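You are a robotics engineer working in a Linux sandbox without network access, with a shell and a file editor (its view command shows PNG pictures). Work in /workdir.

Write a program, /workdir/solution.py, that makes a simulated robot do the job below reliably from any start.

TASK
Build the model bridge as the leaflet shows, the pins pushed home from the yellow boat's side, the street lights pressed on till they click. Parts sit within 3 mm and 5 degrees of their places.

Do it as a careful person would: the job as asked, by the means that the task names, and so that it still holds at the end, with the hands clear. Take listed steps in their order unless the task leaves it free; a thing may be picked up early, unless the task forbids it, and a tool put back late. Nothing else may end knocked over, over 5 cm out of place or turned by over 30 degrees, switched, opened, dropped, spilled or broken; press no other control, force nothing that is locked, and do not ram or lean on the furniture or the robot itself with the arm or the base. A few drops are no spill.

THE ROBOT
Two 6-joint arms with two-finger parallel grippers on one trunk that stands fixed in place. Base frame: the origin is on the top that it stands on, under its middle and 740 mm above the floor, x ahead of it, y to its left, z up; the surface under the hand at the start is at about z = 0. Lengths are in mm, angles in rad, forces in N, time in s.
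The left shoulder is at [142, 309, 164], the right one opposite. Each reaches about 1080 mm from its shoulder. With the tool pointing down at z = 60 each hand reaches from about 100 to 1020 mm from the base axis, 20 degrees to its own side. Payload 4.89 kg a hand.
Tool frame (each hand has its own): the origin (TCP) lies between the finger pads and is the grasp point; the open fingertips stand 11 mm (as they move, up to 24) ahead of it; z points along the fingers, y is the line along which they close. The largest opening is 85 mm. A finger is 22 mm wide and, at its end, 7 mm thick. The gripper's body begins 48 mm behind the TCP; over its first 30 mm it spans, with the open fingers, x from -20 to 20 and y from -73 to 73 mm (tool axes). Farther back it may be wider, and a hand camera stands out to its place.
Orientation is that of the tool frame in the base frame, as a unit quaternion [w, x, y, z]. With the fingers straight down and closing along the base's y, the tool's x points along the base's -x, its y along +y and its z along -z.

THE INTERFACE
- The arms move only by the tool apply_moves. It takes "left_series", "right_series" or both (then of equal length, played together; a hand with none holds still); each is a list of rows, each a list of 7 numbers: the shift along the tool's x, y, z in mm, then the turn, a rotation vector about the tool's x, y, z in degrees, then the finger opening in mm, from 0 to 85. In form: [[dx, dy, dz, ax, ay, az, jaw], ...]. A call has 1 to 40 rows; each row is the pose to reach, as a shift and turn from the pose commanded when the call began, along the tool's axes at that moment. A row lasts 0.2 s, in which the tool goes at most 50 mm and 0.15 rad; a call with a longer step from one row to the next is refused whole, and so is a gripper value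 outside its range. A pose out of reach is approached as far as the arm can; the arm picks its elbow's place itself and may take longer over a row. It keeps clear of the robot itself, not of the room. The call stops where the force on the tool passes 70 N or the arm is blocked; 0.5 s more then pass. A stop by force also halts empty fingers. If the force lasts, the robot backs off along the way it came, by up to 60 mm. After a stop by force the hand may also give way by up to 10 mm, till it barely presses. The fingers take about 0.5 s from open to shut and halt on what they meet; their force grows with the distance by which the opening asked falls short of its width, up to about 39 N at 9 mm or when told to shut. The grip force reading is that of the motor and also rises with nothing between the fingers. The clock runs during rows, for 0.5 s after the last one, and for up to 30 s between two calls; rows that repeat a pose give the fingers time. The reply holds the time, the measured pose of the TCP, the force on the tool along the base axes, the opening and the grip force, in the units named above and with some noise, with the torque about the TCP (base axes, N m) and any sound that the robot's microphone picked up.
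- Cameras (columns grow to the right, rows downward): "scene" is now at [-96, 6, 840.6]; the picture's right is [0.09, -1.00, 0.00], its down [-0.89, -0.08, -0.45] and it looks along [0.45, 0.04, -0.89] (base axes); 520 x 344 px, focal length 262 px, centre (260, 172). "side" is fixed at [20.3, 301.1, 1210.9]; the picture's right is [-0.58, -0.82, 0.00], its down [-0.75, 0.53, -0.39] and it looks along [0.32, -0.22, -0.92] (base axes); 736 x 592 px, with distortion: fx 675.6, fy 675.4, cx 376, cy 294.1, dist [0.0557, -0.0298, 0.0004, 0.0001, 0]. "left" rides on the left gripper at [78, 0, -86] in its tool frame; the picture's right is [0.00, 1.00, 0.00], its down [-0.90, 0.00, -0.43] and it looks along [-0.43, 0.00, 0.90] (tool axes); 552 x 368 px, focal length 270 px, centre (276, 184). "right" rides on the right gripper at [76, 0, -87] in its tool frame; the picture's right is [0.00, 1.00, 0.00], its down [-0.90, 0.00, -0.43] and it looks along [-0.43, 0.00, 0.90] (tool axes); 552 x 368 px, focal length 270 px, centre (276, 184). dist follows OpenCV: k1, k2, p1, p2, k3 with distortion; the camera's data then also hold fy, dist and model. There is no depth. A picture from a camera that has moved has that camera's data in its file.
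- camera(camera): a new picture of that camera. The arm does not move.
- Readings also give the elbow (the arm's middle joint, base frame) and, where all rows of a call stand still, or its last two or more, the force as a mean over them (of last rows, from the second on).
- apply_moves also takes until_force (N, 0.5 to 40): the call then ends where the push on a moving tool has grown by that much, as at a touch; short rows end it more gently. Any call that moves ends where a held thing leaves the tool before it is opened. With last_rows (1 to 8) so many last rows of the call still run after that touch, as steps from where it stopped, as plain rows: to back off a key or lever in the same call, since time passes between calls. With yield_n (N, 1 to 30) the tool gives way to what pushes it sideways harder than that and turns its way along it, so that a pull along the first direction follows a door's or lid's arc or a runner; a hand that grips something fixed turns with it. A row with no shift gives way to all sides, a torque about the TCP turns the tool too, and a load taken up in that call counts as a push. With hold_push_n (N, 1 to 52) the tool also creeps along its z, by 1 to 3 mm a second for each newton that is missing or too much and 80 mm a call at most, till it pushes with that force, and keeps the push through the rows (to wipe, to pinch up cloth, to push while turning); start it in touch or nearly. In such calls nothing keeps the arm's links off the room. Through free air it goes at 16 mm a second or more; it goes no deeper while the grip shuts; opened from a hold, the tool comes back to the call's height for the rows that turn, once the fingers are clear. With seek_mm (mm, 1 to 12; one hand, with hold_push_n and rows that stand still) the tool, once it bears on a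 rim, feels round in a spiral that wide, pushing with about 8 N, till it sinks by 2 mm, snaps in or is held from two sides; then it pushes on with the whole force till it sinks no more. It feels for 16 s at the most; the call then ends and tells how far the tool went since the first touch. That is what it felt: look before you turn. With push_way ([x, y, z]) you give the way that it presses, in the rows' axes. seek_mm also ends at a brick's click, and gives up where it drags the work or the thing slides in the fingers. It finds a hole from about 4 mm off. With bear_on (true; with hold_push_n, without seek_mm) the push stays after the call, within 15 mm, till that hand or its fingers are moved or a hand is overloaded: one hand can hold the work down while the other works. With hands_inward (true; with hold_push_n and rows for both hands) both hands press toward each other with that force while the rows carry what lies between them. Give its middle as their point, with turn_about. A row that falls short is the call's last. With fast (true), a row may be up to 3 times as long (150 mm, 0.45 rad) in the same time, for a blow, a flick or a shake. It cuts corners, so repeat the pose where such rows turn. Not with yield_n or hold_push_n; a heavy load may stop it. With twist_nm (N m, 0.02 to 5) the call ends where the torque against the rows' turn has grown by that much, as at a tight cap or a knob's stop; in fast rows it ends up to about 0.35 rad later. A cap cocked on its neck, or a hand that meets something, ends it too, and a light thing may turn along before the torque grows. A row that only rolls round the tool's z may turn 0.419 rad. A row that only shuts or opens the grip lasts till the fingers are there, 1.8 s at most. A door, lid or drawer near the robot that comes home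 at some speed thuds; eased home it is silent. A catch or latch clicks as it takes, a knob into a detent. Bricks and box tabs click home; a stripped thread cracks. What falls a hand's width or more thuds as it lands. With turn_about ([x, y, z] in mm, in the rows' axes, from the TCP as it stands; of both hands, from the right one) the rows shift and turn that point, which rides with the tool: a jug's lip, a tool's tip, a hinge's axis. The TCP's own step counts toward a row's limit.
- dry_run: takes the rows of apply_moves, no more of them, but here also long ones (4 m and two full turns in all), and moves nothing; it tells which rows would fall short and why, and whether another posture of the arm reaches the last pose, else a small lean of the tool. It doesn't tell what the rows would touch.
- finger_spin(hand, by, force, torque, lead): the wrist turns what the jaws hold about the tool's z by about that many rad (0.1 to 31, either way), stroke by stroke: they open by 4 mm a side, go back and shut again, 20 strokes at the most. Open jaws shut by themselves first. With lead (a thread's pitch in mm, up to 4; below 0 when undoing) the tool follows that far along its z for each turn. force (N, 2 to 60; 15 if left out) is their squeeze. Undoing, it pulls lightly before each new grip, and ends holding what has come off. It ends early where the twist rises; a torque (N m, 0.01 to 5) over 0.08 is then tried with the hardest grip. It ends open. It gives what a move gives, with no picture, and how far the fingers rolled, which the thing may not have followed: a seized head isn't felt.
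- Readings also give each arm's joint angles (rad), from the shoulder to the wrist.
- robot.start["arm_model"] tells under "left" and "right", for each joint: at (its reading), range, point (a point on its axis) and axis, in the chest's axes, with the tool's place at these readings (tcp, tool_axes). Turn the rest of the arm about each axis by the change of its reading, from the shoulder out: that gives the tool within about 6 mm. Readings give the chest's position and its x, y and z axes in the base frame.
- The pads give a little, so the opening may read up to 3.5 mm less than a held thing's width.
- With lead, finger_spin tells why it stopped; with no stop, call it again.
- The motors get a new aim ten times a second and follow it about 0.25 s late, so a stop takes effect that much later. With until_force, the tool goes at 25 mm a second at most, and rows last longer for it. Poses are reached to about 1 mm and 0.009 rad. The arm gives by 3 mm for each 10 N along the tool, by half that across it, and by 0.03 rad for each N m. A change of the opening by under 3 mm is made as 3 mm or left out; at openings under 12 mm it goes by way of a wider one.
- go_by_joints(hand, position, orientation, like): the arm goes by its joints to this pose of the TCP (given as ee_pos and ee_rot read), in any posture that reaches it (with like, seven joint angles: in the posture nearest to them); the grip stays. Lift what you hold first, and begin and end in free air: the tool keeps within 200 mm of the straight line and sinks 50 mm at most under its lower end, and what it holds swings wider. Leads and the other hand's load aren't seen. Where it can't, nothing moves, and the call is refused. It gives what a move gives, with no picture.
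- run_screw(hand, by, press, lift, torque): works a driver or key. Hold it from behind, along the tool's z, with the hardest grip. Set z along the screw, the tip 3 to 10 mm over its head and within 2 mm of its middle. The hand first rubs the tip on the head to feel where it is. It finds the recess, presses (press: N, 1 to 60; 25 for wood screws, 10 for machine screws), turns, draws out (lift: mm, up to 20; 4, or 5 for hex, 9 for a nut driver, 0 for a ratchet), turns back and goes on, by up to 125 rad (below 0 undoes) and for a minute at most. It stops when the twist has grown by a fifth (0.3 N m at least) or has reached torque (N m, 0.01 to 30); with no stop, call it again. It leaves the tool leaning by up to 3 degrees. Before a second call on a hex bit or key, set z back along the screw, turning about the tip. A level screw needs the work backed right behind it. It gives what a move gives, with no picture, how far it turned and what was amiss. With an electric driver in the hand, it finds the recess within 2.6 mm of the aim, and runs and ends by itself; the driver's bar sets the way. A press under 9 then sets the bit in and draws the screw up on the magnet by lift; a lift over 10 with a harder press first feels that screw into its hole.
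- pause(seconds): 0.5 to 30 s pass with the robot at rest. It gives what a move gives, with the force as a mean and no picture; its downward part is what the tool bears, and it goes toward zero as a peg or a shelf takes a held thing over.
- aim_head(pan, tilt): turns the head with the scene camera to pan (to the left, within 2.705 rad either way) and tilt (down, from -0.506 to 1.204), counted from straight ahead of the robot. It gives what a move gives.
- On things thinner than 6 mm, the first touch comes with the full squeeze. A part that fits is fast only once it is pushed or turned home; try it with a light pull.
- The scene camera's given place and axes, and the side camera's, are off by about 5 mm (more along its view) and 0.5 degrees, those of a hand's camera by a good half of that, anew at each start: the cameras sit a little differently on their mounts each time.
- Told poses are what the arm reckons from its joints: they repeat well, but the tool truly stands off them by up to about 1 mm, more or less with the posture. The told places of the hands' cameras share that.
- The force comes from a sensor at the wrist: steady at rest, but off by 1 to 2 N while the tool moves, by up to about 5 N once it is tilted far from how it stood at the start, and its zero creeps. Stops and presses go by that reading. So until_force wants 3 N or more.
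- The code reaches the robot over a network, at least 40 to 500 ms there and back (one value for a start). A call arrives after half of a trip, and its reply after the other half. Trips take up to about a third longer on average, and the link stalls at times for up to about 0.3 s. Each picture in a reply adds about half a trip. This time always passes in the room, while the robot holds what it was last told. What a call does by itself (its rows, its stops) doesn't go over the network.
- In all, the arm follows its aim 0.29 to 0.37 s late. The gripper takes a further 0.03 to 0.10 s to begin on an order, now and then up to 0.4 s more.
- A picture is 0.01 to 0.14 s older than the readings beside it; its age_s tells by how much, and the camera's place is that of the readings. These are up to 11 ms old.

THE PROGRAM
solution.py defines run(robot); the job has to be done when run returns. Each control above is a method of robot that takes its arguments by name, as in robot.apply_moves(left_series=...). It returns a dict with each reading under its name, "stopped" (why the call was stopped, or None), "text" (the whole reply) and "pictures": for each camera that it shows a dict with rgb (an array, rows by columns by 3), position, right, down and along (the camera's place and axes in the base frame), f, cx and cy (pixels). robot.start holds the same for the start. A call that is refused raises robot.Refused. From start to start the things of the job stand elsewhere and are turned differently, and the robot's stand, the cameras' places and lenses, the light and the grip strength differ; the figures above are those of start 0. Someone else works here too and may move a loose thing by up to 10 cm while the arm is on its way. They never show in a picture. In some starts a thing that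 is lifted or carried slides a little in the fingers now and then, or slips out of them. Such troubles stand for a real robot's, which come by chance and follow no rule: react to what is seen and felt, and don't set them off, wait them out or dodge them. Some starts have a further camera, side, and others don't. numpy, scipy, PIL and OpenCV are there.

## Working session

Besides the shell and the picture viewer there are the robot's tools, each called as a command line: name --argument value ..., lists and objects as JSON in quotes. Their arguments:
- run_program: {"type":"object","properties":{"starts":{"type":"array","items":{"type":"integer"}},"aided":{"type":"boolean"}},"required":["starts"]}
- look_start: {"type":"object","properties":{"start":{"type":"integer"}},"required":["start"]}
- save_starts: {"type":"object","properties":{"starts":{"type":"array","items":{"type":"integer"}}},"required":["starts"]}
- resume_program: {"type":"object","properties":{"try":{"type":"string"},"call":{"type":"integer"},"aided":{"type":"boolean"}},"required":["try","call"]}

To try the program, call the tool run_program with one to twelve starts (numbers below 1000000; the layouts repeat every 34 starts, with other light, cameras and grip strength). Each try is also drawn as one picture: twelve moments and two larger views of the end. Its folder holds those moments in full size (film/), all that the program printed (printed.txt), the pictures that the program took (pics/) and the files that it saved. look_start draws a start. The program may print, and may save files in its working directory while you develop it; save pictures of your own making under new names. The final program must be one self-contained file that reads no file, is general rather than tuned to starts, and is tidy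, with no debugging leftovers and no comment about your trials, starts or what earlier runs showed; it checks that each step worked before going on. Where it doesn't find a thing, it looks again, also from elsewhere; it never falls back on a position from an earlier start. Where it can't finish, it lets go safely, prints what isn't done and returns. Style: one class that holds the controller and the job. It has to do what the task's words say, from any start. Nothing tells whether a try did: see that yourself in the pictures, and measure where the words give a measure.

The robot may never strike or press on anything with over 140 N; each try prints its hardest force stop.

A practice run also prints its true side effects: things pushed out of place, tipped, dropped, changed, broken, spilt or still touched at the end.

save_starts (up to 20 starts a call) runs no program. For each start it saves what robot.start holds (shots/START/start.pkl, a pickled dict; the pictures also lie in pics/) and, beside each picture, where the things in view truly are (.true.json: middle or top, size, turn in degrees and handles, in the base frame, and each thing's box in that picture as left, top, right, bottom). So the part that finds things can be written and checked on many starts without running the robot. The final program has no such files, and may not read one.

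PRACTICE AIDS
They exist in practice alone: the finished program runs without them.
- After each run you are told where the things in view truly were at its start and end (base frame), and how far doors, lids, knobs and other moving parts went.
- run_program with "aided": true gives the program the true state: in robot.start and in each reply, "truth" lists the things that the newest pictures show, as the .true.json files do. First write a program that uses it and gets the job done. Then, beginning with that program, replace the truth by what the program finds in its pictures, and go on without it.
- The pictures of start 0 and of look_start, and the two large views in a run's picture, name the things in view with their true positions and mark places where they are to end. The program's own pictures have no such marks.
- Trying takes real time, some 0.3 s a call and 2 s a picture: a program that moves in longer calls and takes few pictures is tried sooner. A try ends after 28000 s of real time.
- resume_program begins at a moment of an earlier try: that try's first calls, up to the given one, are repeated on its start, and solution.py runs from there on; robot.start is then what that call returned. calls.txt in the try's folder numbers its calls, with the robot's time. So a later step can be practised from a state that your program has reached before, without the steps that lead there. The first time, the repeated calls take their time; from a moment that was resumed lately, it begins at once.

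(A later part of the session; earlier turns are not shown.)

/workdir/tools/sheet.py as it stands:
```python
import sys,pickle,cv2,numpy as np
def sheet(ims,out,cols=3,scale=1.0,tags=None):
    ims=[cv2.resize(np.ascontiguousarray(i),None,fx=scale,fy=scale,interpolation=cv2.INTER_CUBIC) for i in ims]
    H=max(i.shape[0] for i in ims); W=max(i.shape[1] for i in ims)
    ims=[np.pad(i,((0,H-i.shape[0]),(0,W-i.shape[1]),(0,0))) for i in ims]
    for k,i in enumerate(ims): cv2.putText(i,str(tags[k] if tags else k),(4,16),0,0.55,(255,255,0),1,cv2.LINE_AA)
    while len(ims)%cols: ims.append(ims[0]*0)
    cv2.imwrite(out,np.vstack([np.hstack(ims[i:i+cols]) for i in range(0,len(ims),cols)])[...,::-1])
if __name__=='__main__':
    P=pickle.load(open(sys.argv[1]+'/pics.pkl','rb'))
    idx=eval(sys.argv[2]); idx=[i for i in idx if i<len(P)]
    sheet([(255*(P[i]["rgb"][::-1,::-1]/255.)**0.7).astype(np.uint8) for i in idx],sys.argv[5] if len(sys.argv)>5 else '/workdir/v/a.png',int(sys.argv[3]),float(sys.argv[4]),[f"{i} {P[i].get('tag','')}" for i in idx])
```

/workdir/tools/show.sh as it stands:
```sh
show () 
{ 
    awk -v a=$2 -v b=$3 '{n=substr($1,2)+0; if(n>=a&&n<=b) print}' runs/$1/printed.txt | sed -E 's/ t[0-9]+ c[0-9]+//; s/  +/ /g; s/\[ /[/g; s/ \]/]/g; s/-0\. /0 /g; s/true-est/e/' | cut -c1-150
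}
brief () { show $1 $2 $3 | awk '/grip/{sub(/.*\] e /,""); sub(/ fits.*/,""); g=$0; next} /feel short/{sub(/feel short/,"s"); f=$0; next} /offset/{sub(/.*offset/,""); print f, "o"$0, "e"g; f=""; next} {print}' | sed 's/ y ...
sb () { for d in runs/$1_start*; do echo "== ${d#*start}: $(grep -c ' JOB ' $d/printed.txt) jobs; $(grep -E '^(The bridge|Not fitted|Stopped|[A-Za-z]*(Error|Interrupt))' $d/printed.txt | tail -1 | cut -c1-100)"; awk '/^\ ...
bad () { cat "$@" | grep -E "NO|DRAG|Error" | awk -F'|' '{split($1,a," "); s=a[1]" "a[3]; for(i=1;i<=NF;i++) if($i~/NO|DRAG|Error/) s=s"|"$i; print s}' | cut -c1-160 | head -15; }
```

run_program --starts '[110,111,112,113,114,115,116,117,118,119,120,127]' --aided true

```text
start 110: the program ran to its end; ended at 1194 s after 610 calls; force stops 0; side effects: none; picture: runs/030_start110/film.png
truly, at the start (base frame, mm): grey pier middle [229.0, 447.0, 24.0], turned -174.0 degrees; grey pier middle [147.0, 67.0, 24.0], turned 141.0 degrees; black road deck middle [511.0, 224.0, 9.0], turned -74.0 degrees; red truss middle [490.0, 485.0, 52.0], turned -93.0 degrees; red truss middle [442.0, 488.0, 52.0], turned -93.0 degrees; yellow-headed pin middle [527.0, -158.0, 7.0], turned -48.0 degrees; yellow-headed pin middle [206.0, -326.0, 7.0], turned 84.0 degrees; yellow-headed pin middle [512.0, -408.0, 7.0], turned -66.0 degrees; white cross brace middle [549.0, -245.0, 9.0], turned 99.0 degrees; white cross brace middle [182.0, -235.0, 9.0], turned 131.0 degrees; white cross brace middle [143.0, -76.0, 9.0], turned 48.0 degrees; black ramp middle [493.0, 40.0, 22.0], turned 48.0 degrees; black ramp middle [649.0, -158.0, 22.0], turned 173.0 degrees; green street light middle [177.0, 540.0, 44.0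], turned 110.0 degrees; green street light middle [371.0, 487.0, 44.0], turned 119.0 degrees; green street light middle [372.0, -343.0, 44.0], turned 96.0 degrees
truly, at the end (base frame, mm): grey pier middle [316.0, 211.0, 40.0], turned 90.0 degrees; grey pier middle [316.0, 21.0, 40.0], turned 90.0 degrees; black road deck middle [316.0, 116.0, 51.0], turned -90.0 degrees; red truss middle [286.0, 116.0, 80.0], turned 90.0 degrees; red truss middle [346.0, 116.0, 80.0], turned 90.0 degrees; yellow-headed pin middle [309.0, 70.0, 51.0], turned -90.0 degrees; yellow-headed pin middle [309.0, 162.0, 51.0], turned -90.0 degrees; yellow-headed pin middle [309.0, 116.0, 51.0], turned -90.0 degrees; white cross brace middle [316.0, 116.0, 123.0], turned 90.0 degrees; white cross brace middle [316.0, 184.0, 123.0], turned -90.0 degrees; white cross brace middle [316.0, 48.0, 123.0], turned -90.0 degrees; black ramp middle [316.0, -46.0, 38.0], turned -90.0 degrees; black ramp middle [315.0, 277.0, 38.0], turned 90.0 degrees; green street light middle [258.0, 287.0, 60.0], turned 137.0 degrees; green street light middle [372.0, 287.0, 60.0], turned -147.0 degrees; green street light middle [259.0, -57.0, 60.0], turned 15.0 degrees

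start 111: the program ran to its end; ended at 1315 s after 699 calls; force stops 0; side effects: none; picture: runs/030_start111/film.png
truly, at the start (base frame, mm): grey pier middle [295.0, 360.0, 24.0], turned 100.0 degrees; grey pier middle [422.0, 465.0, 24.0], turned 160.0 degrees; black road deck middle [473.0, 111.0, 9.0], turned -77.0 degrees; red truss middle [549.0, 368.0, 52.0], turned -89.0 degrees; red truss middle [501.0, 368.0, 52.0], turned -89.0 degrees; yellow-headed pin middle [149.0, -87.0, 7.0], turned 153.0 degrees; yellow-headed pin middle [485.0, -458.0, 7.0], turned 30.0 degrees; yellow-headed pin middle [177.0, -344.0, 7.0], turned 67.0 degrees; white cross brace middle [163.0, -199.0, 9.0], turned 151.0 degrees; white cross brace middle [614.0, -266.0, 9.0], turned -10.0 degrees; white cross brace middle [668.0, -342.0, 9.0], turned 170.0 degrees; black ramp middle [452.0, -190.0, 22.0], turned -99.0 degrees; black ramp middle [535.0, -155.0, 22.0], turned -87.0 degrees; green street light middle [421.0, 303.0, 44.0], turned 94.0 degrees; green street light middle [441.0, 384.0, 44.0], turned 127.0 degrees; green street light middle [405.0, -296.0, 44.0], turned 101.0 degrees
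truly, at the end (base frame, mm): grey pier middle [318.0, -80.0, 40.0], turned 90.0 degrees; grey pier middle [318.0, 110.0, 40.0], turned 90.0 degrees; black road deck middle [318.0, 14.0, 51.0], turned -90.0 degrees; red truss middle [288.0, 15.0, 80.0], turned 90.0 degrees; red truss middle [348.0, 15.0, 80.0], turned 90.0 degrees; yellow-headed pin middle [310.0, -32.0, 51.0], turned -90.0 degrees; yellow-headed pin middle [311.0, 14.0, 51.0], turned -90.0 degrees; yellow-headed pin middle [311.0, 61.0, 51.0], turned -90.0 degrees; white cross brace middle [318.0, -53.0, 123.0], turned -90.0 degrees; white cross brace middle [318.0, 15.0, 123.0], turned -90.0 degrees; white cross brace middle [318.0, 82.0, 123.0], turned 90.0 degrees; black ramp middle [318.0, -147.0, 38.0], turned -90.0 degrees; black ramp middle [318.0, 176.0, 38.0], turned 90.0 degrees; green street light middle [374.0, 187.0, 60.0], turned -139.0 degrees; green street light middle [260.0, 187.0, 60.0], turned -129.0 degrees; green street light middle [374.0, -157.0, 60.0], turned -9.0 degrees

start 112: the program ran to its end; ended at 1178 s after 551 calls; force stops 0; side effects: none; picture: runs/030_start112/film.png
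truly, at the start (base frame, mm): grey pier middle [587.0, 289.0, 24.0], turned -94.0 degrees; grey pier middle [284.0, 296.0, 24.0], turned 64.0 degrees; black road deck middle [474.0, 92.0, 9.0], turned -87.0 degrees; red truss middle [498.0, 352.0, 52.0], turned -87.0 degrees; red truss middle [450.0, 349.0, 52.0], turned -87.0 degrees; yellow-headed pin middle [85.0, -119.0, 7.0], turned 65.0 degrees; yellow-headed pin middle [225.0, -432.0, 7.0], turned 92.0 degrees; yellow-headed pin middle [547.0, -284.0, 7.0], turned -46.0 degrees; white cross brace middle [481.0, -363.0, 9.0], turned 95.0 degrees; white cross brace middle [441.0, -314.0, 9.0], turned -101.0 degrees; white cross brace middle [337.0, -470.0, 9.0], turned 156.0 degrees; black ramp middle [449.0, -105.0, 22.0], turned -82.0 degrees; black ramp middle [540.0, -159.0, 22.0], turned -85.0 degrees; green street light middle [206.0, 466.0, 44.0], turned 107.0 degrees; green street light middle [262.0, 417.0, 44.0], turned 55.0 degrees; green street light middle [401.0, -373.0, 44.0], turned 62.0 degrees
truly, at the end (base frame, mm): grey pier middle [315.0, -80.0, 40.0], turned -90.0 degrees; grey pier middle [315.0, 110.0, 40.0], turned 90.0 degrees; black road deck middle [315.0, 15.0, 51.0], turned -90.0 degrees; red truss middle [285.0, 15.0, 80.0], turned 90.0 degrees; red truss middle [345.0, 15.0, 80.0], turned 90.0 degrees; yellow-headed pin middle [308.0, 61.0, 51.0], turned -90.0 degrees; yellow-headed pin middle [308.0, 15.0, 51.0], turned -90.0 degrees; white cross brace middle [315.0, 83.0, 123.0], turned 90.0 degrees; white cross brace middle [315.0, 15.0, 123.0], turned -90.0 degrees; white cross brace middle [315.0, -53.0, 123.0], turned -90.0 degrees; black ramp middle [315.0,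 -146.0, 38.0], turned -90.0 degrees; black ramp middle [315.0, 176.0, 38.0], turned 90.0 degrees; green street light middle [372.0, 187.0, 60.0], turned -171.0 degrees; green street light middle [258.0, 187.0, 60.0], turned 126.0 degrees; green street light middle [372.0, -157.0, 60.0], turned -43.0 degrees; green street light middle [258.0, -157.0, 60.0], turned 135.0 degrees

start 113: the program ran to its end; ended at 1296 s after 622 calls; force stops 0; side effects: none; picture: runs/030_start113/film.png
truly, at the start (base frame, mm): grey pier middle [217.0, 426.0, 24.0], turned 83.0 degrees; grey pier middle [204.0, 515.0, 24.0], turned -27.0 degrees; black road deck middle [504.0, 153.0, 9.0], turned -84.0 degrees; red truss middle [530.0, 471.0, 52.0], turned -103.0 degrees; red truss middle [484.0, 482.0, 52.0], turned -103.0 degrees; yellow-headed pin middle [463.0, -342.0, 7.0], turned -107.0 degrees; yellow-headed pin middle [455.0, -70.0, 7.0], turned 160.0 degrees; yellow-headed pin middle [316.0, -280.0, 13.0], turned -90.0 degrees; white cross brace middle [433.0, -164.0, 9.0], turned -69.0 degrees; white cross brace middle [257.0, -383.0, 9.0], turned -62.0 degrees; white cross brace middle [79.0, -132.0, 9.0], turned 148.0 degrees; black ramp middle [591.0, -187.0, 22.0], turned -78.0 degrees; black ramp middle [529.0, -30.0, 22.0], turned -80.0 degrees; green street light middle [370.0, 568.0, 44.0], turned 84.0 degrees; green street light middle [346.0, 419.0, 44.0], turned 74.0 degrees; green street light middle [389.0, -282.0, 44.0], turned 91.0 degrees
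truly, at the end (base frame, mm): grey pier middle [317.0, 20.0, 40.0], turned -90.0 degrees; grey pier middle [316.0, 210.0, 40.0], turned 90.0 degrees; black road deck middle [317.0, 115.0, 51.0], turned -90.0 degrees; red truss middle [287.0, 115.0, 80.0], turned 90.0 degrees; red truss middle [347.0, 115.0, 80.0], turned 90.0 degrees; yellow-headed pin middle [310.0, 69.0, 51.0], turned -90.0 degrees; yellow-headed pin middle [310.0, 115.0, 51.0], turned -90.0 degrees; yellow-headed pin middle [310.0, 161.0, 51.0], turned -90.0 degrees; white cross brace middle [317.0, 47.0, 123.0], turned -90.0 degrees; white cross brace middle [317.0, 183.0, 123.0], turned -90.0 degrees; white cross brace middle [317.0, 115.0, 123.0], turned -90.0 degrees; black ramp middle [316.0, 277.0, 38.0], turned 90.0 degrees; black ramp middle [317.0, -47.0, 38.0], turned -90.0 degrees; green street light middle [259.0, 287.0, 60.0], turned 151.0 degrees; green street light middle [373.0, 287.0, 60.0], turned -178.0 degrees; green street light middle [260.0, -57.0, 60.0], turned -8.0 degrees

start 114: the program ran to its end; ended at 1228 s after 577 calls; force stops 0; side effects: none; picture: runs/030_start114/film.png
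truly, at the start (base frame, mm): grey pier middle [233.0, 357.0, 24.0], turned -113.0 degrees; grey pier middle [182.0, 510.0, 24.0], turned -144.0 degrees; black road deck middle [459.0, 79.0, 9.0], turned -84.0 degrees; red truss middle [533.0, 425.0, 52.0], turned -91.0 degrees; red truss middle [485.0, 425.0, 52.0], turned -91.0 degrees; yellow-headed pin middle [577.0, -375.0, 7.0], turned 81.0 degrees; yellow-headed pin middle [221.0, -254.0, 7.0], turned -93.0 degrees; yellow-headed pin middle [467.0, -452.0, 7.0], turned -151.0 degrees; white cross brace middle [645.0, -267.0, 9.0], turned 23.0 degrees; white cross brace middle [574.0, -206.0, 9.0], turned -178.0 degrees; white cross brace middle [181.0, -83.0, 9.0], turned -150.0 degrees; black ramp middle [482.0, -109.0, 22.0], turned 17.0 degrees; black ramp middle [454.0, -246.0, 22.0], turned -63.0 degrees; green street light middle [403.0, 380.0, 44.0], turned 64.0 degrees; green street light middle [279.0, 460.0, 44.0], turned 99.0 degrees; green street light middle [375.0, -285.0, 44.0], turned 92.0 degrees
truly, at the end (base frame, mm): grey pier middle [316.0, 160.0, 40.0], turned 90.0 degrees; grey pier middle [316.0, -30.0, 40.0], turned -90.0 degrees; black road deck middle [316.0, 66.0, 51.0], turned -90.0 degrees; red truss middle [286.0, 66.0, 80.0], turned 90.0 degrees; red truss middle [346.0, 66.0, 80.0], turned 90.0 degrees; yellow-headed pin middle [308.0, 66.0, 51.0], turned -90.0 degrees; yellow-headed pin middle [308.0, 112.0, 51.0], turned -90.0 degrees; yellow-headed pin middle [308.0, 20.0, 51.0], turned -90.0 degrees; white cross brace middle [316.0, 134.0, 123.0], turned 90.0 degrees; white cross brace middle [316.0, 65.0, 123.0], turned 90.0 degrees; white cross brace middle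 [316.0, -3.0, 123.0], turned -90.0 degrees; black ramp middle [315.0, -96.0, 38.0], turned -90.0 degrees; black ramp middle [315.0, 227.0, 38.0], turned 90.0 degrees; green street light middle [372.0, 237.0, 60.0], turned -165.0 degrees; green street light middle [258.0, 237.0, 60.0], turned 168.0 degrees; green street light middle [372.0, -107.0, 60.0], turned 74.0 degrees

start 115: the program ran to its end; ended at 1606 s after 740 calls; force stops 0; side effects: none; picture: runs/030_start115/film.png
truly, at the start (base frame, mm): grey pier middle [186.0, 368.0, 24.0], turned -14.0 degrees; grey pier middle [397.0, 393.0, 24.0], turned -172.0 degrees; black road deck middle [474.0, -76.0, 9.0], turned -92.0 degrees; red truss middle [497.0, 233.0, 52.0], turned -89.0 degrees; red truss middle [449.0, 232.0, 52.0], turned -89.0 degrees; yellow-headed pin middle [127.0, -282.0, 7.0], turned 143.0 degrees; yellow-headed pin middle [626.0, -322.0, 7.0], turned -26.0 degrees; white cross brace middle [409.0, -599.0, 9.0], turned 12.0 degrees; white cross brace middle [438.0, -410.0, 9.0], turned -94.0 degrees; white cross brace middle [498.0, -458.0, 9.0], turned -76.0 degrees; black ramp middle [499.0, -289.0, 22.0], turned -122.0 degrees; black ramp middle [619.0, -481.0, 22.0], turned 26.0 degrees; green street light middle [285.0, 315.0, 44.0], turned 116.0 degrees; green street light middle [239.0, 244.0, 44.0], turned 71.0 degrees; green street light middle [398.0, -506.0, 44.0], turned 84.0 degrees; green street light middle [535.0, -402.0, 44.0], turned 105.0 degrees
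truly, at the end (base frame, mm): grey pier middle [315.0, -180.0, 40.0], turned -90.0 degrees; grey pier middle [315.0, 10.0, 40.0], turned 90.0 degrees; black road deck middle [315.0, -85.0, 51.0], turned -90.0 degrees; red truss middle [344.0, -85.0, 80.0], turned -90.0 degrees; red truss middle [285.0, -85.0, 80.0], turned -90.0 degrees; yellow-headed pin middle [307.0, -39.0, 51.0], turned -90.0 degrees; yellow-headed pin middle [307.0, -131.0, 51.0], turned -90.0 degrees; yellow-headed pin middle [307.0, -85.0, 51.0], turned -90.0 degrees; white cross brace middle [315.0, -17.0, 123.0], turned 90.0 degrees; white cross brace middle [315.0, -152.0, 123.0], turned -90.0 degrees; white cross brace middle [315.0, -85.0, 123.0], turned -90.0 degrees; black ramp middle [315.0, -246.0, 38.0], turned -90.0 degrees; black ramp middle [315.0, 77.0, 38.0], turned 90.0 degrees; green street light middle [372.0, 87.0, 60.0], turned -122.0 degrees; green street light middle [258.0, 87.0, 60.0], turned -109.0 degrees; green street light middle [258.0, -257.0, 60.0], turned 34.0 degrees

start 116: the program ran to its end; ended at 1388 s after 591 calls; force stops 0; side effects: none; picture: runs/030_start116/film.png
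truly, at the start (base frame, mm): grey pier middle [488.0, 141.0, 24.0], turned -2.0 degrees; grey pier middle [183.0, 536.0, 24.0], turned -91.0 degrees; black road deck middle [167.0, -54.0, 9.0], turned 104.0 degrees; red truss middle [478.0, 402.0, 52.0], turned -78.0 degrees; red truss middle [431.0, 392.0, 52.0], turned -78.0 degrees; yellow-headed pin middle [129.0, -237.0, 7.0], turned 99.0 degrees; yellow-headed pin middle [314.0, -343.0, 13.0], turned -84.0 degrees; yellow-headed pin middle [390.0, -537.0, 7.0], turned 75.0 degrees; white cross brace middle [467.0, -227.0, 9.0], turned -48.0 degrees; white cross brace middle [229.0, -375.0, 9.0], turned 20.0 degrees; white cross brace middle [589.0, -296.0, 9.0], turned -75.0 degrees; black ramp middle [467.0, -102.0, 22.0], turned -72.0 degrees; black ramp middle [564.0, -390.0, 22.0], turned 47.0 degrees; green street light middle [208.0, 460.0, 44.0], turned 78.0 degrees; green street light middle [266.0, 381.0, 44.0], turned 67.0 degrees; green street light middle [394.0, -367.0, 44.0], turned 93.0 degrees
truly, at the end (base frame, mm): grey pier middle [314.0, 110.0, 40.0], turned 90.0 degrees; grey pier middle [314.0, -80.0, 40.0], turned -90.0 degrees; black road deck middle [314.0, 15.0, 51.0], turned 90.0 degrees; red truss middle [284.0, 15.0, 80.0], turned 90.0 degrees; red truss middle [344.0, 15.0, 80.0], turned 90.0 degrees; yellow-headed pin middle [307.0, -32.0, 51.0], turned -90.0 degrees; yellow-headed pin middle [307.0, 60.0, 51.0], turned -90.0 degrees; yellow-headed pin middle [307.0, 14.0, 51.0], turned -90.0 degrees; white cross brace middle [314.0, -53.0, 123.0], turned -90.0 degrees; white cross brace middle [314.0, 82.0, 123.0], turned 90.0 degrees; white cross brace middle [314.0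, 15.0, 123.0], turned -90.0 degrees; black ramp middle [314.0, -147.0, 38.0], turned -90.0 degrees; black ramp middle [314.0, 176.0, 38.0], turned 90.0 degrees; green street light middle [372.0, 187.0, 60.0], turned 176.0 degrees; green street light middle [258.0, 187.0, 60.0], turned 149.0 degrees; green street light middle [371.0, -157.0, 60.0], turned -37.0 degrees

start 117: the program ran to its end; ended at 950 s after 368 calls; force stops 0; side effects: none; picture: runs/030_start117/film.png
truly, at the start (base frame, mm): grey pier middle [111.0, 173.0, 24.0], turned -34.0 degrees; grey pier middle [371.0, 509.0, 24.0], turned 97.0 degrees; black road deck middle [472.0, 42.0, 9.0], turned -92.0 degrees; red truss middle [510.0, 344.0, 52.0], turned -96.0 degrees; red truss middle [463.0, 349.0, 52.0], turned -96.0 degrees; yellow-headed pin middle [530.0, -356.0, 7.0], turned 76.0 degrees; yellow-headed pin middle [183.0, -386.0, 7.0], turned -156.0 degrees; yellow-headed pin middle [581.0, -466.0, 7.0], turned 176.0 degrees; white cross brace middle [653.0, -290.0, 9.0], turned -38.0 degrees; white cross brace middle [162.0, -57.0, 9.0], turned -6.0 degrees; white cross brace middle [411.0, -299.0, 9.0], turned -53.0 degrees; black ramp middle [451.0, -146.0, 22.0], turned -90.0 degrees; black ramp middle [539.0, -141.0, 22.0], turned -87.0 degrees; green street light middle [354.0, 357.0, 44.0], turned 61.0 degrees; green street light middle [278.0, 399.0, 44.0], turned 114.0 degrees; green street light middle [290.0, -420.0, 44.0], turned 125.0 degrees
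truly, at the end (base frame, mm): grey pier middle [315.0, 110.0, 40.0], turned 90.0 degrees; grey pier middle [316.0, -80.0, 40.0], turned 90.0 degrees; black road deck middle [316.0, 15.0, 51.0], turned -90.0 degrees; red truss middle [287.0, 15.0, 80.0], turned 90.0 degrees; red truss middle [346.0, 15.0, 80.0], turned 90.0 degrees; yellow-headed pin middle [309.0, 15.0, 51.0], turned -90.0 degrees; yellow-headed pin middle [177.0, -409.0, 7.0], turned 41.0 degrees; yellow-headed pin middle [310.0, -31.0, 51.0], turned -90.0 degrees; white cross brace middle [653.0, -290.0, 9.0], turned -38.0 degrees; white cross brace middle [162.0, -57.0, 9.0], turned -6.0 degrees; white cross brace middle [411.0, -299.0, 9.0], turned -53.0 degrees; black ramp middle [451.0, -146.0, 22.0], turned -90.0 degrees; black ramp middle [539.0, -141.0, 22.0], turned -87.0 degrees; green street light middle [354.0, 357.0, 44.0], turned 61.0 degrees; green street light middle [278.0, 399.0, 44.0], turned 114.0 degrees; green street light middle [290.0, -420.0, 44.0], turned 125.0 degrees

start 118: the program ran to its end; ended at 1107 s after 575 calls; force stops 0; side effects: none; picture: runs/030_start118/film.png
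truly, at the start (base frame, mm): grey pier middle [296.0, 251.0, 24.0], turned 76.0 degrees; grey pier middle [409.0, 495.0, 24.0], turned 45.0 degrees; black road deck middle [500.0, 61.0, 9.0], turned 70.0 degrees; red truss middle [524.0, 329.0, 52.0], turned -91.0 degrees; red truss middle [476.0, 329.0, 52.0], turned -91.0 degrees; yellow-headed pin middle [457.0, -163.0, 7.0], turned -27.0 degrees; yellow-headed pin middle [79.0, -223.0, 7.0], turned -167.0 degrees; yellow-headed pin middle [647.0, -393.0, 7.0], turned -3.0 degrees; white cross brace middle [387.0, -548.0, 9.0], turned -173.0 degrees; white cross brace middle [438.0, -394.0, 9.0], turned 64.0 degrees; white cross brace middle [223.0, -443.0, 9.0], turned 53.0 degrees; black ramp middle [582.0, -342.0, 22.0], turned -78.0 degrees; black ramp middle [528.0, -163.0, 22.0], turned -91.0 degrees; green street light middle [196.0, 376.0, 44.0], turned 105.0 degrees; green street light middle [259.0, 413.0, 44.0], turned 120.0 degrees; green street light middle [345.0, -513.0, 44.0], turned 61.0 degrees
truly, at the end (base frame, mm): grey pier middle [316.0, 60.0, 40.0], turned 90.0 degrees; grey pier middle [316.0, -130.0, 40.0], turned 90.0 degrees; black road deck middle [317.0, -35.0, 51.0], turned 90.0 degrees; red truss middle [286.0, -35.0, 80.0], turned 90.0 degrees; red truss middle [346.0, -35.0, 80.0], turned 90.0 degrees; yellow-headed pin middle [309.0, -81.0, 51.0], turned -90.0 degrees; yellow-headed pin middle [309.0, 11.0, 51.0], turned -90.0 degrees; yellow-headed pin middle [309.0, -35.0, 51.0], turned -90.0 degrees; white cross brace middle [316.0, -35.0, 123.0], turned -90.0 degrees; white cross brace middle [316.0, -103.0, 123.0], turned 90.0 degrees; white cross brace middle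 [316.0, 33.0, 123.0], turned -90.0 degrees; black ramp middle [315.0, 126.0, 38.0], turned 90.0 degrees; black ramp middle [316.0, -196.0, 38.0], turned -90.0 degrees; green street light middle [373.0, 137.0, 60.0], turned -142.0 degrees; green street light middle [259.0, 137.0, 60.0], turned -169.0 degrees; green street light middle [373.0, -207.0, 60.0], turned 49.0 degrees

start 119: the program ran to its end; ended at 1465 s after 732 calls; force stops 0; side effects: none; picture: runs/030_start119/film.png
truly, at the start (base frame, mm): grey pier middle [286.0, 275.0, 24.0], turned -157.0 degrees; grey pier middle [355.0, 392.0, 24.0], turned 3.0 degrees; black road deck middle [438.0, 47.0, 9.0], turned 86.0 degrees; red truss middle [471.0, 302.0, 52.0], turned -101.0 degrees; red truss middle [424.0, 311.0, 52.0], turned -101.0 degrees; yellow-headed pin middle [153.0, -317.0, 7.0], turned 172.0 degrees; yellow-headed pin middle [273.0, -360.0, 13.0], turned -87.0 degrees; yellow-headed pin middle [218.0, -523.0, 7.0], turned 4.0 degrees; white cross brace middle [384.0, -348.0, 9.0], turned -92.0 degrees; white cross brace middle [510.0, -334.0, 9.0], turned -91.0 degrees; white cross brace middle [468.0, -546.0, 9.0], turned -154.0 degrees; black ramp middle [408.0, -155.0, 22.0], turned 78.0 degrees; black ramp middle [488.0, -187.0, 22.0], turned -90.0 degrees; green street light middle [160.0, 336.0, 44.0], turned 87.0 degrees; green street light middle [215.0, 408.0, 44.0], turned 114.0 degrees; green street light middle [371.0, -439.0, 44.0], turned 78.0 degrees
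truly, at the end (base frame, mm): grey pier middle [265.0, 60.0, 40.0], turned -90.0 degrees; grey pier middle [265.0, -129.0, 40.0], turned -90.0 degrees; black road deck middle [266.0, -34.0, 51.0], turned 90.0 degrees; red truss middle [235.0, -35.0, 80.0], turned 90.0 degrees; red truss middle [295.0, -35.0, 80.0], turned 90.0 degrees; yellow-headed pin middle [258.0, -80.0, 51.0], turned -90.0 degrees; yellow-headed pin middle [258.0, 11.0, 51.0], turned -90.0 degrees; yellow-headed pin middle [258.0, -35.0, 51.0], turned -90.0 degrees; white cross brace middle [266.0, -102.0, 123.0], turned -90.0 degrees; white cross brace middle [265.0, -35.0, 123.0], turned -90.0 degrees; white cross brace middle [265.0, 33.0, 123.0], turned -90.0 degrees; black ramp middle [265.0, -195.0, 38.0], turned -90.0 degrees; black ramp middle [265.0, 127.0, 38.0], turned 90.0 degrees; green street light middle [322.0, 137.0, 60.0], turned -139.0 degrees; green street light middle [208.0, 137.0, 60.0], turned 178.0 degrees; green street light middle [322.0, -207.0, 60.0], turned -27.0 degrees

start 120: the program ran to its end; ended at 1285 s after 634 calls; force stops 0; side effects: none; picture: runs/030_start120/film.png
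truly, at the start (base frame, mm): grey pier middle [339.0, 415.0, 24.0], turned 153.0 degrees; grey pier middle [387.0, 627.0, 24.0], turned 69.0 degrees; black road deck middle [475.0, 153.0, 9.0], turned -74.0 degrees; red truss middle [499.0, 455.0, 52.0], turned -74.0 degrees; red truss middle [453.0, 442.0, 52.0], turned -74.0 degrees; yellow-headed pin middle [304.0, -223.0, 13.0], turned -59.0 degrees; yellow-headed pin middle [106.0, -113.0, 7.0], turned 160.0 degrees; white cross brace middle [534.0, -164.0, 9.0], turned 74.0 degrees; white cross brace middle [421.0, -418.0, 9.0], turned -154.0 degrees; white cross brace middle [453.0, -173.0, 9.0], turned 12.0 degrees; black ramp middle [597.0, -255.0, 22.0], turned -118.0 degrees; black ramp middle [508.0, -67.0, 22.0], turned 163.0 degrees; green street light middle [221.0, 496.0, 44.0], turned 55.0 degrees; green street light middle [381.0, 524.0, 44.0], turned 58.0 degrees; green street light middle [394.0, -240.0, 44.0], turned 100.0 degrees; green street light middle [516.0, -224.0, 44.0], turned 81.0 degrees
truly, at the end (base frame, mm): grey pier middle [315.0, 209.0, 40.0], turned 90.0 degrees; grey pier middle [316.0, 19.0, 40.0], turned 90.0 degrees; black road deck middle [316.0, 114.0, 51.0], turned -90.0 degrees; red truss middle [286.0, 114.0, 80.0], turned 90.0 degrees; red truss middle [345.0, 114.0, 80.0], turned 90.0 degrees; yellow-headed pin middle [308.0, 160.0, 51.0], turned -90.0 degrees; yellow-headed pin middle [308.0, 114.0, 51.0], turned -90.0 degrees; white cross brace middle [315.0, 182.0, 123.0], turned -90.0 degrees; white cross brace middle [315.0, 114.0, 123.0], turned -90.0 degrees; white cross brace middle [316.0, 47.0, 123.0], turned -90.0 degrees; black ramp middle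 [315.0, 276.0, 38.0], turned 90.0 degrees; black ramp middle [315.0, -47.0, 38.0], turned -90.0 degrees; green street light middle [258.0, 287.0, 60.0], turned 102.0 degrees; green street light middle [372.0, 287.0, 60.0], turned 151.0 degrees; green street light middle [372.0, -57.0, 60.0], turned 7.0 degrees; green street light middle [258.0, -57.0, 60.0], turned -161.0 degrees

start 127: the program ran to its end; ended at 1487 s after 662 calls; force stops 0; side effects: none; picture: runs/030_start127/film.png
truly, at the start (base frame, mm): grey pier middle [79.0, 233.0, 24.0], turned 149.0 degrees; grey pier middle [268.0, 626.0, 24.0], turned 99.0 degrees; black road deck middle [489.0, 165.0, 9.0], turned -97.0 degrees; red truss middle [501.0, 435.0, 52.0], turned -90.0 degrees; red truss middle [453.0, 435.0, 52.0], turned -90.0 degrees; yellow-headed pin middle [321.0, -178.0, 13.0], turned -98.0 degrees; yellow-headed pin middle [268.0, -381.0, 7.0], turned -95.0 degrees; yellow-headed pin middle [413.0, -170.0, 7.0], turned -5.0 degrees; white cross brace middle [148.0, -238.0, 9.0], turned -20.0 degrees; white cross brace middle [612.0, -287.0, 9.0], turned -76.0 degrees; white cross brace middle [125.0, -39.0, 9.0], turned 167.0 degrees; black ramp middle [601.0, -198.0, 22.0], turned -39.0 degrees; black ramp middle [476.0, -42.0, 22.0], turned -53.0 degrees; green street light middle [167.0, 448.0, 44.0], turned 77.0 degrees; green street light middle [325.0, 483.0, 44.0], turned 70.0 degrees; green street light middle [446.0, -253.0, 44.0], turned 58.0 degrees
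truly, at the end (base frame, mm): grey pier middle [318.0, 209.0, 40.0], turned -90.0 degrees; grey pier middle [319.0, 19.0, 40.0], turned 90.0 degrees; black road deck middle [319.0, 114.0, 51.0], turned -90.0 degrees; red truss middle [289.0, 115.0, 80.0], turned 90.0 degrees; red truss middle [348.0, 115.0, 80.0], turned 90.0 degrees; yellow-headed pin middle [311.0, 69.0, 51.0], turned -90.0 degrees; yellow-headed pin middle [311.0, 161.0, 51.0], turned -90.0 degrees; yellow-headed pin middle [311.0, 115.0, 51.0], turned -90.0 degrees; white cross brace middle [319.0, 114.0, 123.0], turned 90.0 degrees; white cross brace middle [319.0, 47.0, 123.0], turned -90.0 degrees; white cross brace middle [319.0, 182.0, 123.0], turned -90.0 degrees; black ramp middle [318.0, 276.0, 38.0], turned 90.0 degrees; black ramp middle [318.0, -47.0, 38.0], turned -90.0 degrees; green street light middle [261.0, 287.0, 60.0], turned 105.0 degrees; green street light middle [375.0, 287.0, 60.0], turned -175.0 degrees; green street light middle [375.0, -57.0, 60.0], turned -26.0 degrees
```

```bash
cd /workdir; source tools/show.sh; sb 030 | cut -c1-100
```

```text
== 110: 18 jobs; The bridge is built.
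== 111: 17 jobs; The bridge is built.
   [689 sits False ramp
== 112: 17 jobs; The bridge is built.
   [537 sits False ramp
== 113: 18 jobs; The bridge is built.
   ! 343 ['heard: thud', 'stopft the tool; the commanded pose is now the measured one']
   343 the brace slipped out of the fingers.
== 114: 17 jobs; The bridge is built.
   [566 sits False ramp
   [573 sits False ramp
== 115: 21 jobs; The bridge is built.
   199 the pin slipped out of the fingers.
   546 the street light slipped out of the fingers.
== 116: 17 jobs; The bridge is built.
== 117: 10 jobs; KeyboardInterrupt
   [246 the fingers did not get hold of the pin.
   [321 no pin was found that can be fitted.
   [368 no pin was found that can be fitted.
== 118: 17 jobs; The bridge is built.
== 119: 20 jobs; The bridge is built.
   98 the pier slipped out of the fingers.
   [309 sits False pin
   [382 sits False pin
== 120: 19 jobs; The bridge is built.
   ! 358 ['heard: thud', 'stopeft the tool; the commanded pose is now the measured one']
   358 the brace slipped out of the fingers.
== 127: 19 jobs; The bridge is built.
   170 the truss slipped out of the fingers.
   [310 sits False pin
   [360 the fingers did not get hold of the brace.
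```

```bash
cd /workdir && wc -l src/*.py && cat tools/show.sh && cat tools/why.py && sed -n 1,80p tools/off2.py
```

```text
   179 src/a_geometry.py
   265 src/b_shapes.py
   312 src/c_arm.py
   151 src/d_sight.py
   334 src/e_find.py
   527 src/f_job.py
   105 src/z_dev.py
  1873 total
show () 
{ 
    awk -v a=$2 -v b=$3 '{n=substr($1,2)+0; if(n>=a&&n<=b) print}' runs/$1/printed.txt | sed -E 's/ t[0-9]+ c[0-9]+//; s/  +/ /g; s/\[ /[/g; s/ \]/]/g; s/-0\. /0 /g; s/true-est/e/' | cut -c1-150
}
brief () { show $1 $2 $3 | awk '/grip/{sub(/.*\] e /,""); sub(/ fits.*/,""); g=$0; next} /feel short/{sub(/feel short/,"s"); f=$0; next} /offset/{sub(/.*offset/,""); print f, "o"$0, "e"g; f=""; next} {print}' | sed 's/ yaw / y/; s/ tilt / t/'; }
sb () { for d in runs/$1_start*; do echo "== ${d#*start}: $(grep -c ' JOB ' $d/printed.txt) jobs; $(grep -E '^(The bridge|Not fitted|Stopped|[A-Za-z]*(Error|Interrupt))' $d/printed.txt | tail -1 | cut -c1-100)"; awk '/^\[/{n=$1} /^   !/{n=$2} /^Setback/{printf "   %s%s\n", n, substr($0,9,60)} /sits False/{printf "   %s sits False %s\n", n, $6} /picked False/{printf "   %s moved\n", n} /out of reach|thud|force/{if($1=="!") print substr($0,1,30) substr($0,75,90)}' $d/printed.txt; done; }
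bad () { cat "$@" | grep -E "NO|DRAG|Error" | awk -F'|' '{split($1,a," "); s=a[1]" "a[3]; for(i=1;i<=NF;i++) if($i~/NO|DRAG|Error/) s=s"|"$i; print s}' | cut -c1-160 | head -15; }
import sys; A=sys.argv[1:]; sys.argv=sys.argv[:1]
exec(open('tools/t_plan.py').read())
b,V=load('runs/'+A[0]); set_state(b,b.L['marks'][int(A[1])]); b.reading=[r for n,_,_,r in b.L['log'] if n==int(A[1])][0]
print([np.round(b.reading[h+'_joint angles'],1) for h in HANDS])
for p in [x for x in b.loose() if x.kind is b.unfinished()[0]]:
  print(p.kind.name,small(p.pose)); out=[]
  for i,g in enumerate(p.kind.grasps):
    T=p.pose@g.frame
    for h in HANDS:
        s=b.strain(h,T[None])[0]
        if np.isfinite(s): out.append((round(float(b.hand_room(h,p,T,g.width,pose(z=LIFT)@T)[0]),1),round(float(b.room(h,T[None],g.width,apart_from=[p])[0]),1),h[0],i,round(float(s),1)))
  print(sorted(out)[::-1][:14])
cv2.imwrite('/tmp/o.png',plot(b)[...,::-1])
# offline harness
import sys,pickle,time,glob; sys.path.insert(0,'/workdir/tools')
src=''.join(open(f).read() for f in sorted(glob.glob('/workdir/src/[a-y]_*.py')))
open('/tmp/src.py','w').write(src); exec(compile(src,'/tmp/src.py','exec'))
from sheet import sheet
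from truth import things as true_things
np.set_printoptions(suppress=True,precision=2,linewidth=200)
def true_pose(b,t):
    kind=[k for k in b.kit if k.name.split()[-1]==t['name'].split()[-1]][0]
    return kind,pose(*t['centre'],rz=t['yaw']+(-90 if kind.name=='ramp' else 90),ry=t['tilt'] if kind.name=='pin' else 0)@pose(*-kind.shape.middle)
def fresh(s=0):
    b=BridgeBuilder(Record(start=pickle.load(open(f'/workdir/shots/{s%34}/start.pkl','rb'))))
    return b
def load_old(run):
    P=pickle.load(open(run+'/pics.pkl','rb')); b=fresh(); V=[]
    for p in P:
        h=p['hand']
        if h not in HANDS: continue
        T=np.eye(4); T[:3,:3]=Rotation.from_matrix(np.stack([p['right'],p['down'],p['along']],1)).as_matrix(); T[:3,3]=p['position']
        W=np.eye(4); W[:3,3],W[:3,:3]=p['tcp']; b.mounts[h].append(inverse(W)@T)
        V.append(Record(hand=h,rgb=p['rgb'],image=p['rgb'].astype(np.float32),told=T,tool=W,gap=p['gap'],f=p['f'],centre=np.array([p['cx'],p['cy']])-.5,colours=None,balls=np.vstack([HEAD_POST,b.idle[HANDS[h=='left']],arm_at(h,posture(h,W[None]))[1][0,:FOREARM_BALLS]])))
    return b,V
def draw(b,v,things=None,scale=2):
    im=cv2.resize((255*(v.image/255.)**0.7).astype(np.uint8),None,fx=scale,fy=scale,interpolation=cv2.INTER_CUBIC)
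    for t in things or b.known():
        T=b.pose_in(v,t); s=b.outline(v,t,T)
        for u in b.pixels(v,carry(inverse(b.eye(v))@T,s[:,:3])): cv2.circle(im,tuple((((u+.5)*scale-.5)*16).astype(int)),12 if scale>1 else 5,(0,255,255),-1,cv2.LINE_AA,4)
    return im[::-1,::-1]
def layout(s):
    SC=pickle.load(open('/workdir/scenery.pkl','rb'))
    b=fresh(s); b.plate.pose,b.leaflet.pose,b.cradle.pose=SC[s]; p=b.plate.pose[:3,3]; b.table=((-40,p[0]+472),(p[1]-600,p[1]+600))
    for t in true_things(s):
        k,T=true_pose(b,t); part=[x for x in b.parts if x.kind is k and x.pose is None]
        if part and not any(np.linalg.norm((x.pose-T)[:3,3])<5 for x in b.known()): part[0].pose=T
    for x in b.known():
        if x.kind.name=='pin': x.pose[2,3]=8.94 if x.pose[2,3]<11 else 12.97
    R=[x.pose for x in b.known() if x.kind.name=='truss']
    if len(R)==2: b.rack.pose=R[0]@pose((inverse(R[0])@R[1])[0,3]/2,0,-8)
    return b

def plot(b,k=.55):
    im=np.full((int(900*k),int(1500*k),3),225,np.uint8); px=lambda p:(np.c_[750-p[:,1],820-p[:,0]]*k).astype(np.int32)
    C=dict(print=(90,140,220),grey=(130,130,130),black=(20,20,20),red=(220,0,0),yellow=(240,200,0),white=(255,255,255),green=(0,120,0),paper=(190,190,200))
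    for t in b.known():
        for c,p in t.shape.pieces: cv2.fillConvexPoly(im,cv2.convexHull(px(carry(t.pose,p))),C.get(c,(200,150,90)))
    for c,r in (((60,420),60),((60,-420),60),((0,0),55)): cv2.circle(im,tuple(map(int,px(np.array([c]))[0])),int(r*k),(60,60,60),2)
    return im

import copy
def set_state(b, st):
    st = copy.deepcopy(st)
    for t, d in zip(b.things, st.pop('things')): vars(t).update(d)
    vars(b).update(st)
def small(T): return f"{T[:3,3].round(1)}{np.degrees(turn_of(T)).round(2)}"
def load(run):
    """views with .n .tag .state .truth"""
    run=run if run.startswith('runs') else glob.glob('runs/'+run)[0]
    L=pickle.load(open(run+'/log.pkl','rb')); b=fresh(); V=[]
    F=[f for f in sorted(glob.glob(run+'/pics/*.png'),key=lambda f:int(f.split('/')[-1].split('_')[0])) if not f.split('/')[-1].startswith('000')]
    for (n,tag,v,st,tr),f in zip(L['views'],F):
        assert v['hand'] in f
        V.append(Record(**v,n=n,tag=tag,state=st,truth=tr,file=f,image=cv2.imread(f)[...,::-1].astype(np.float32)))
    b.L=L; return b,V
def at(b,V,n):
    v=min(V,key=lambda v:abs(v.n-n)); set_state(b,v.state); return v
def crop(b,v,t,scale=4,w=110,h=150,frame=None):
    if frame is not None: t.hand=None; t.pose=frame
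    im=draw(b,v,[t],scale); u=b.pixels(v,carry(inverse(b.eye(v))@b.pose_in(v,t),t.shape.middle)); H,W=v.image.shape[:2]
    x=int(np.clip(W-u[0]-w/2,0,W-w)); y=int(np.clip(H-u[1]-h/2,0,H-h)); return im[scale*y:scale*(y+h),scale*x:scale*(x+w)]
```

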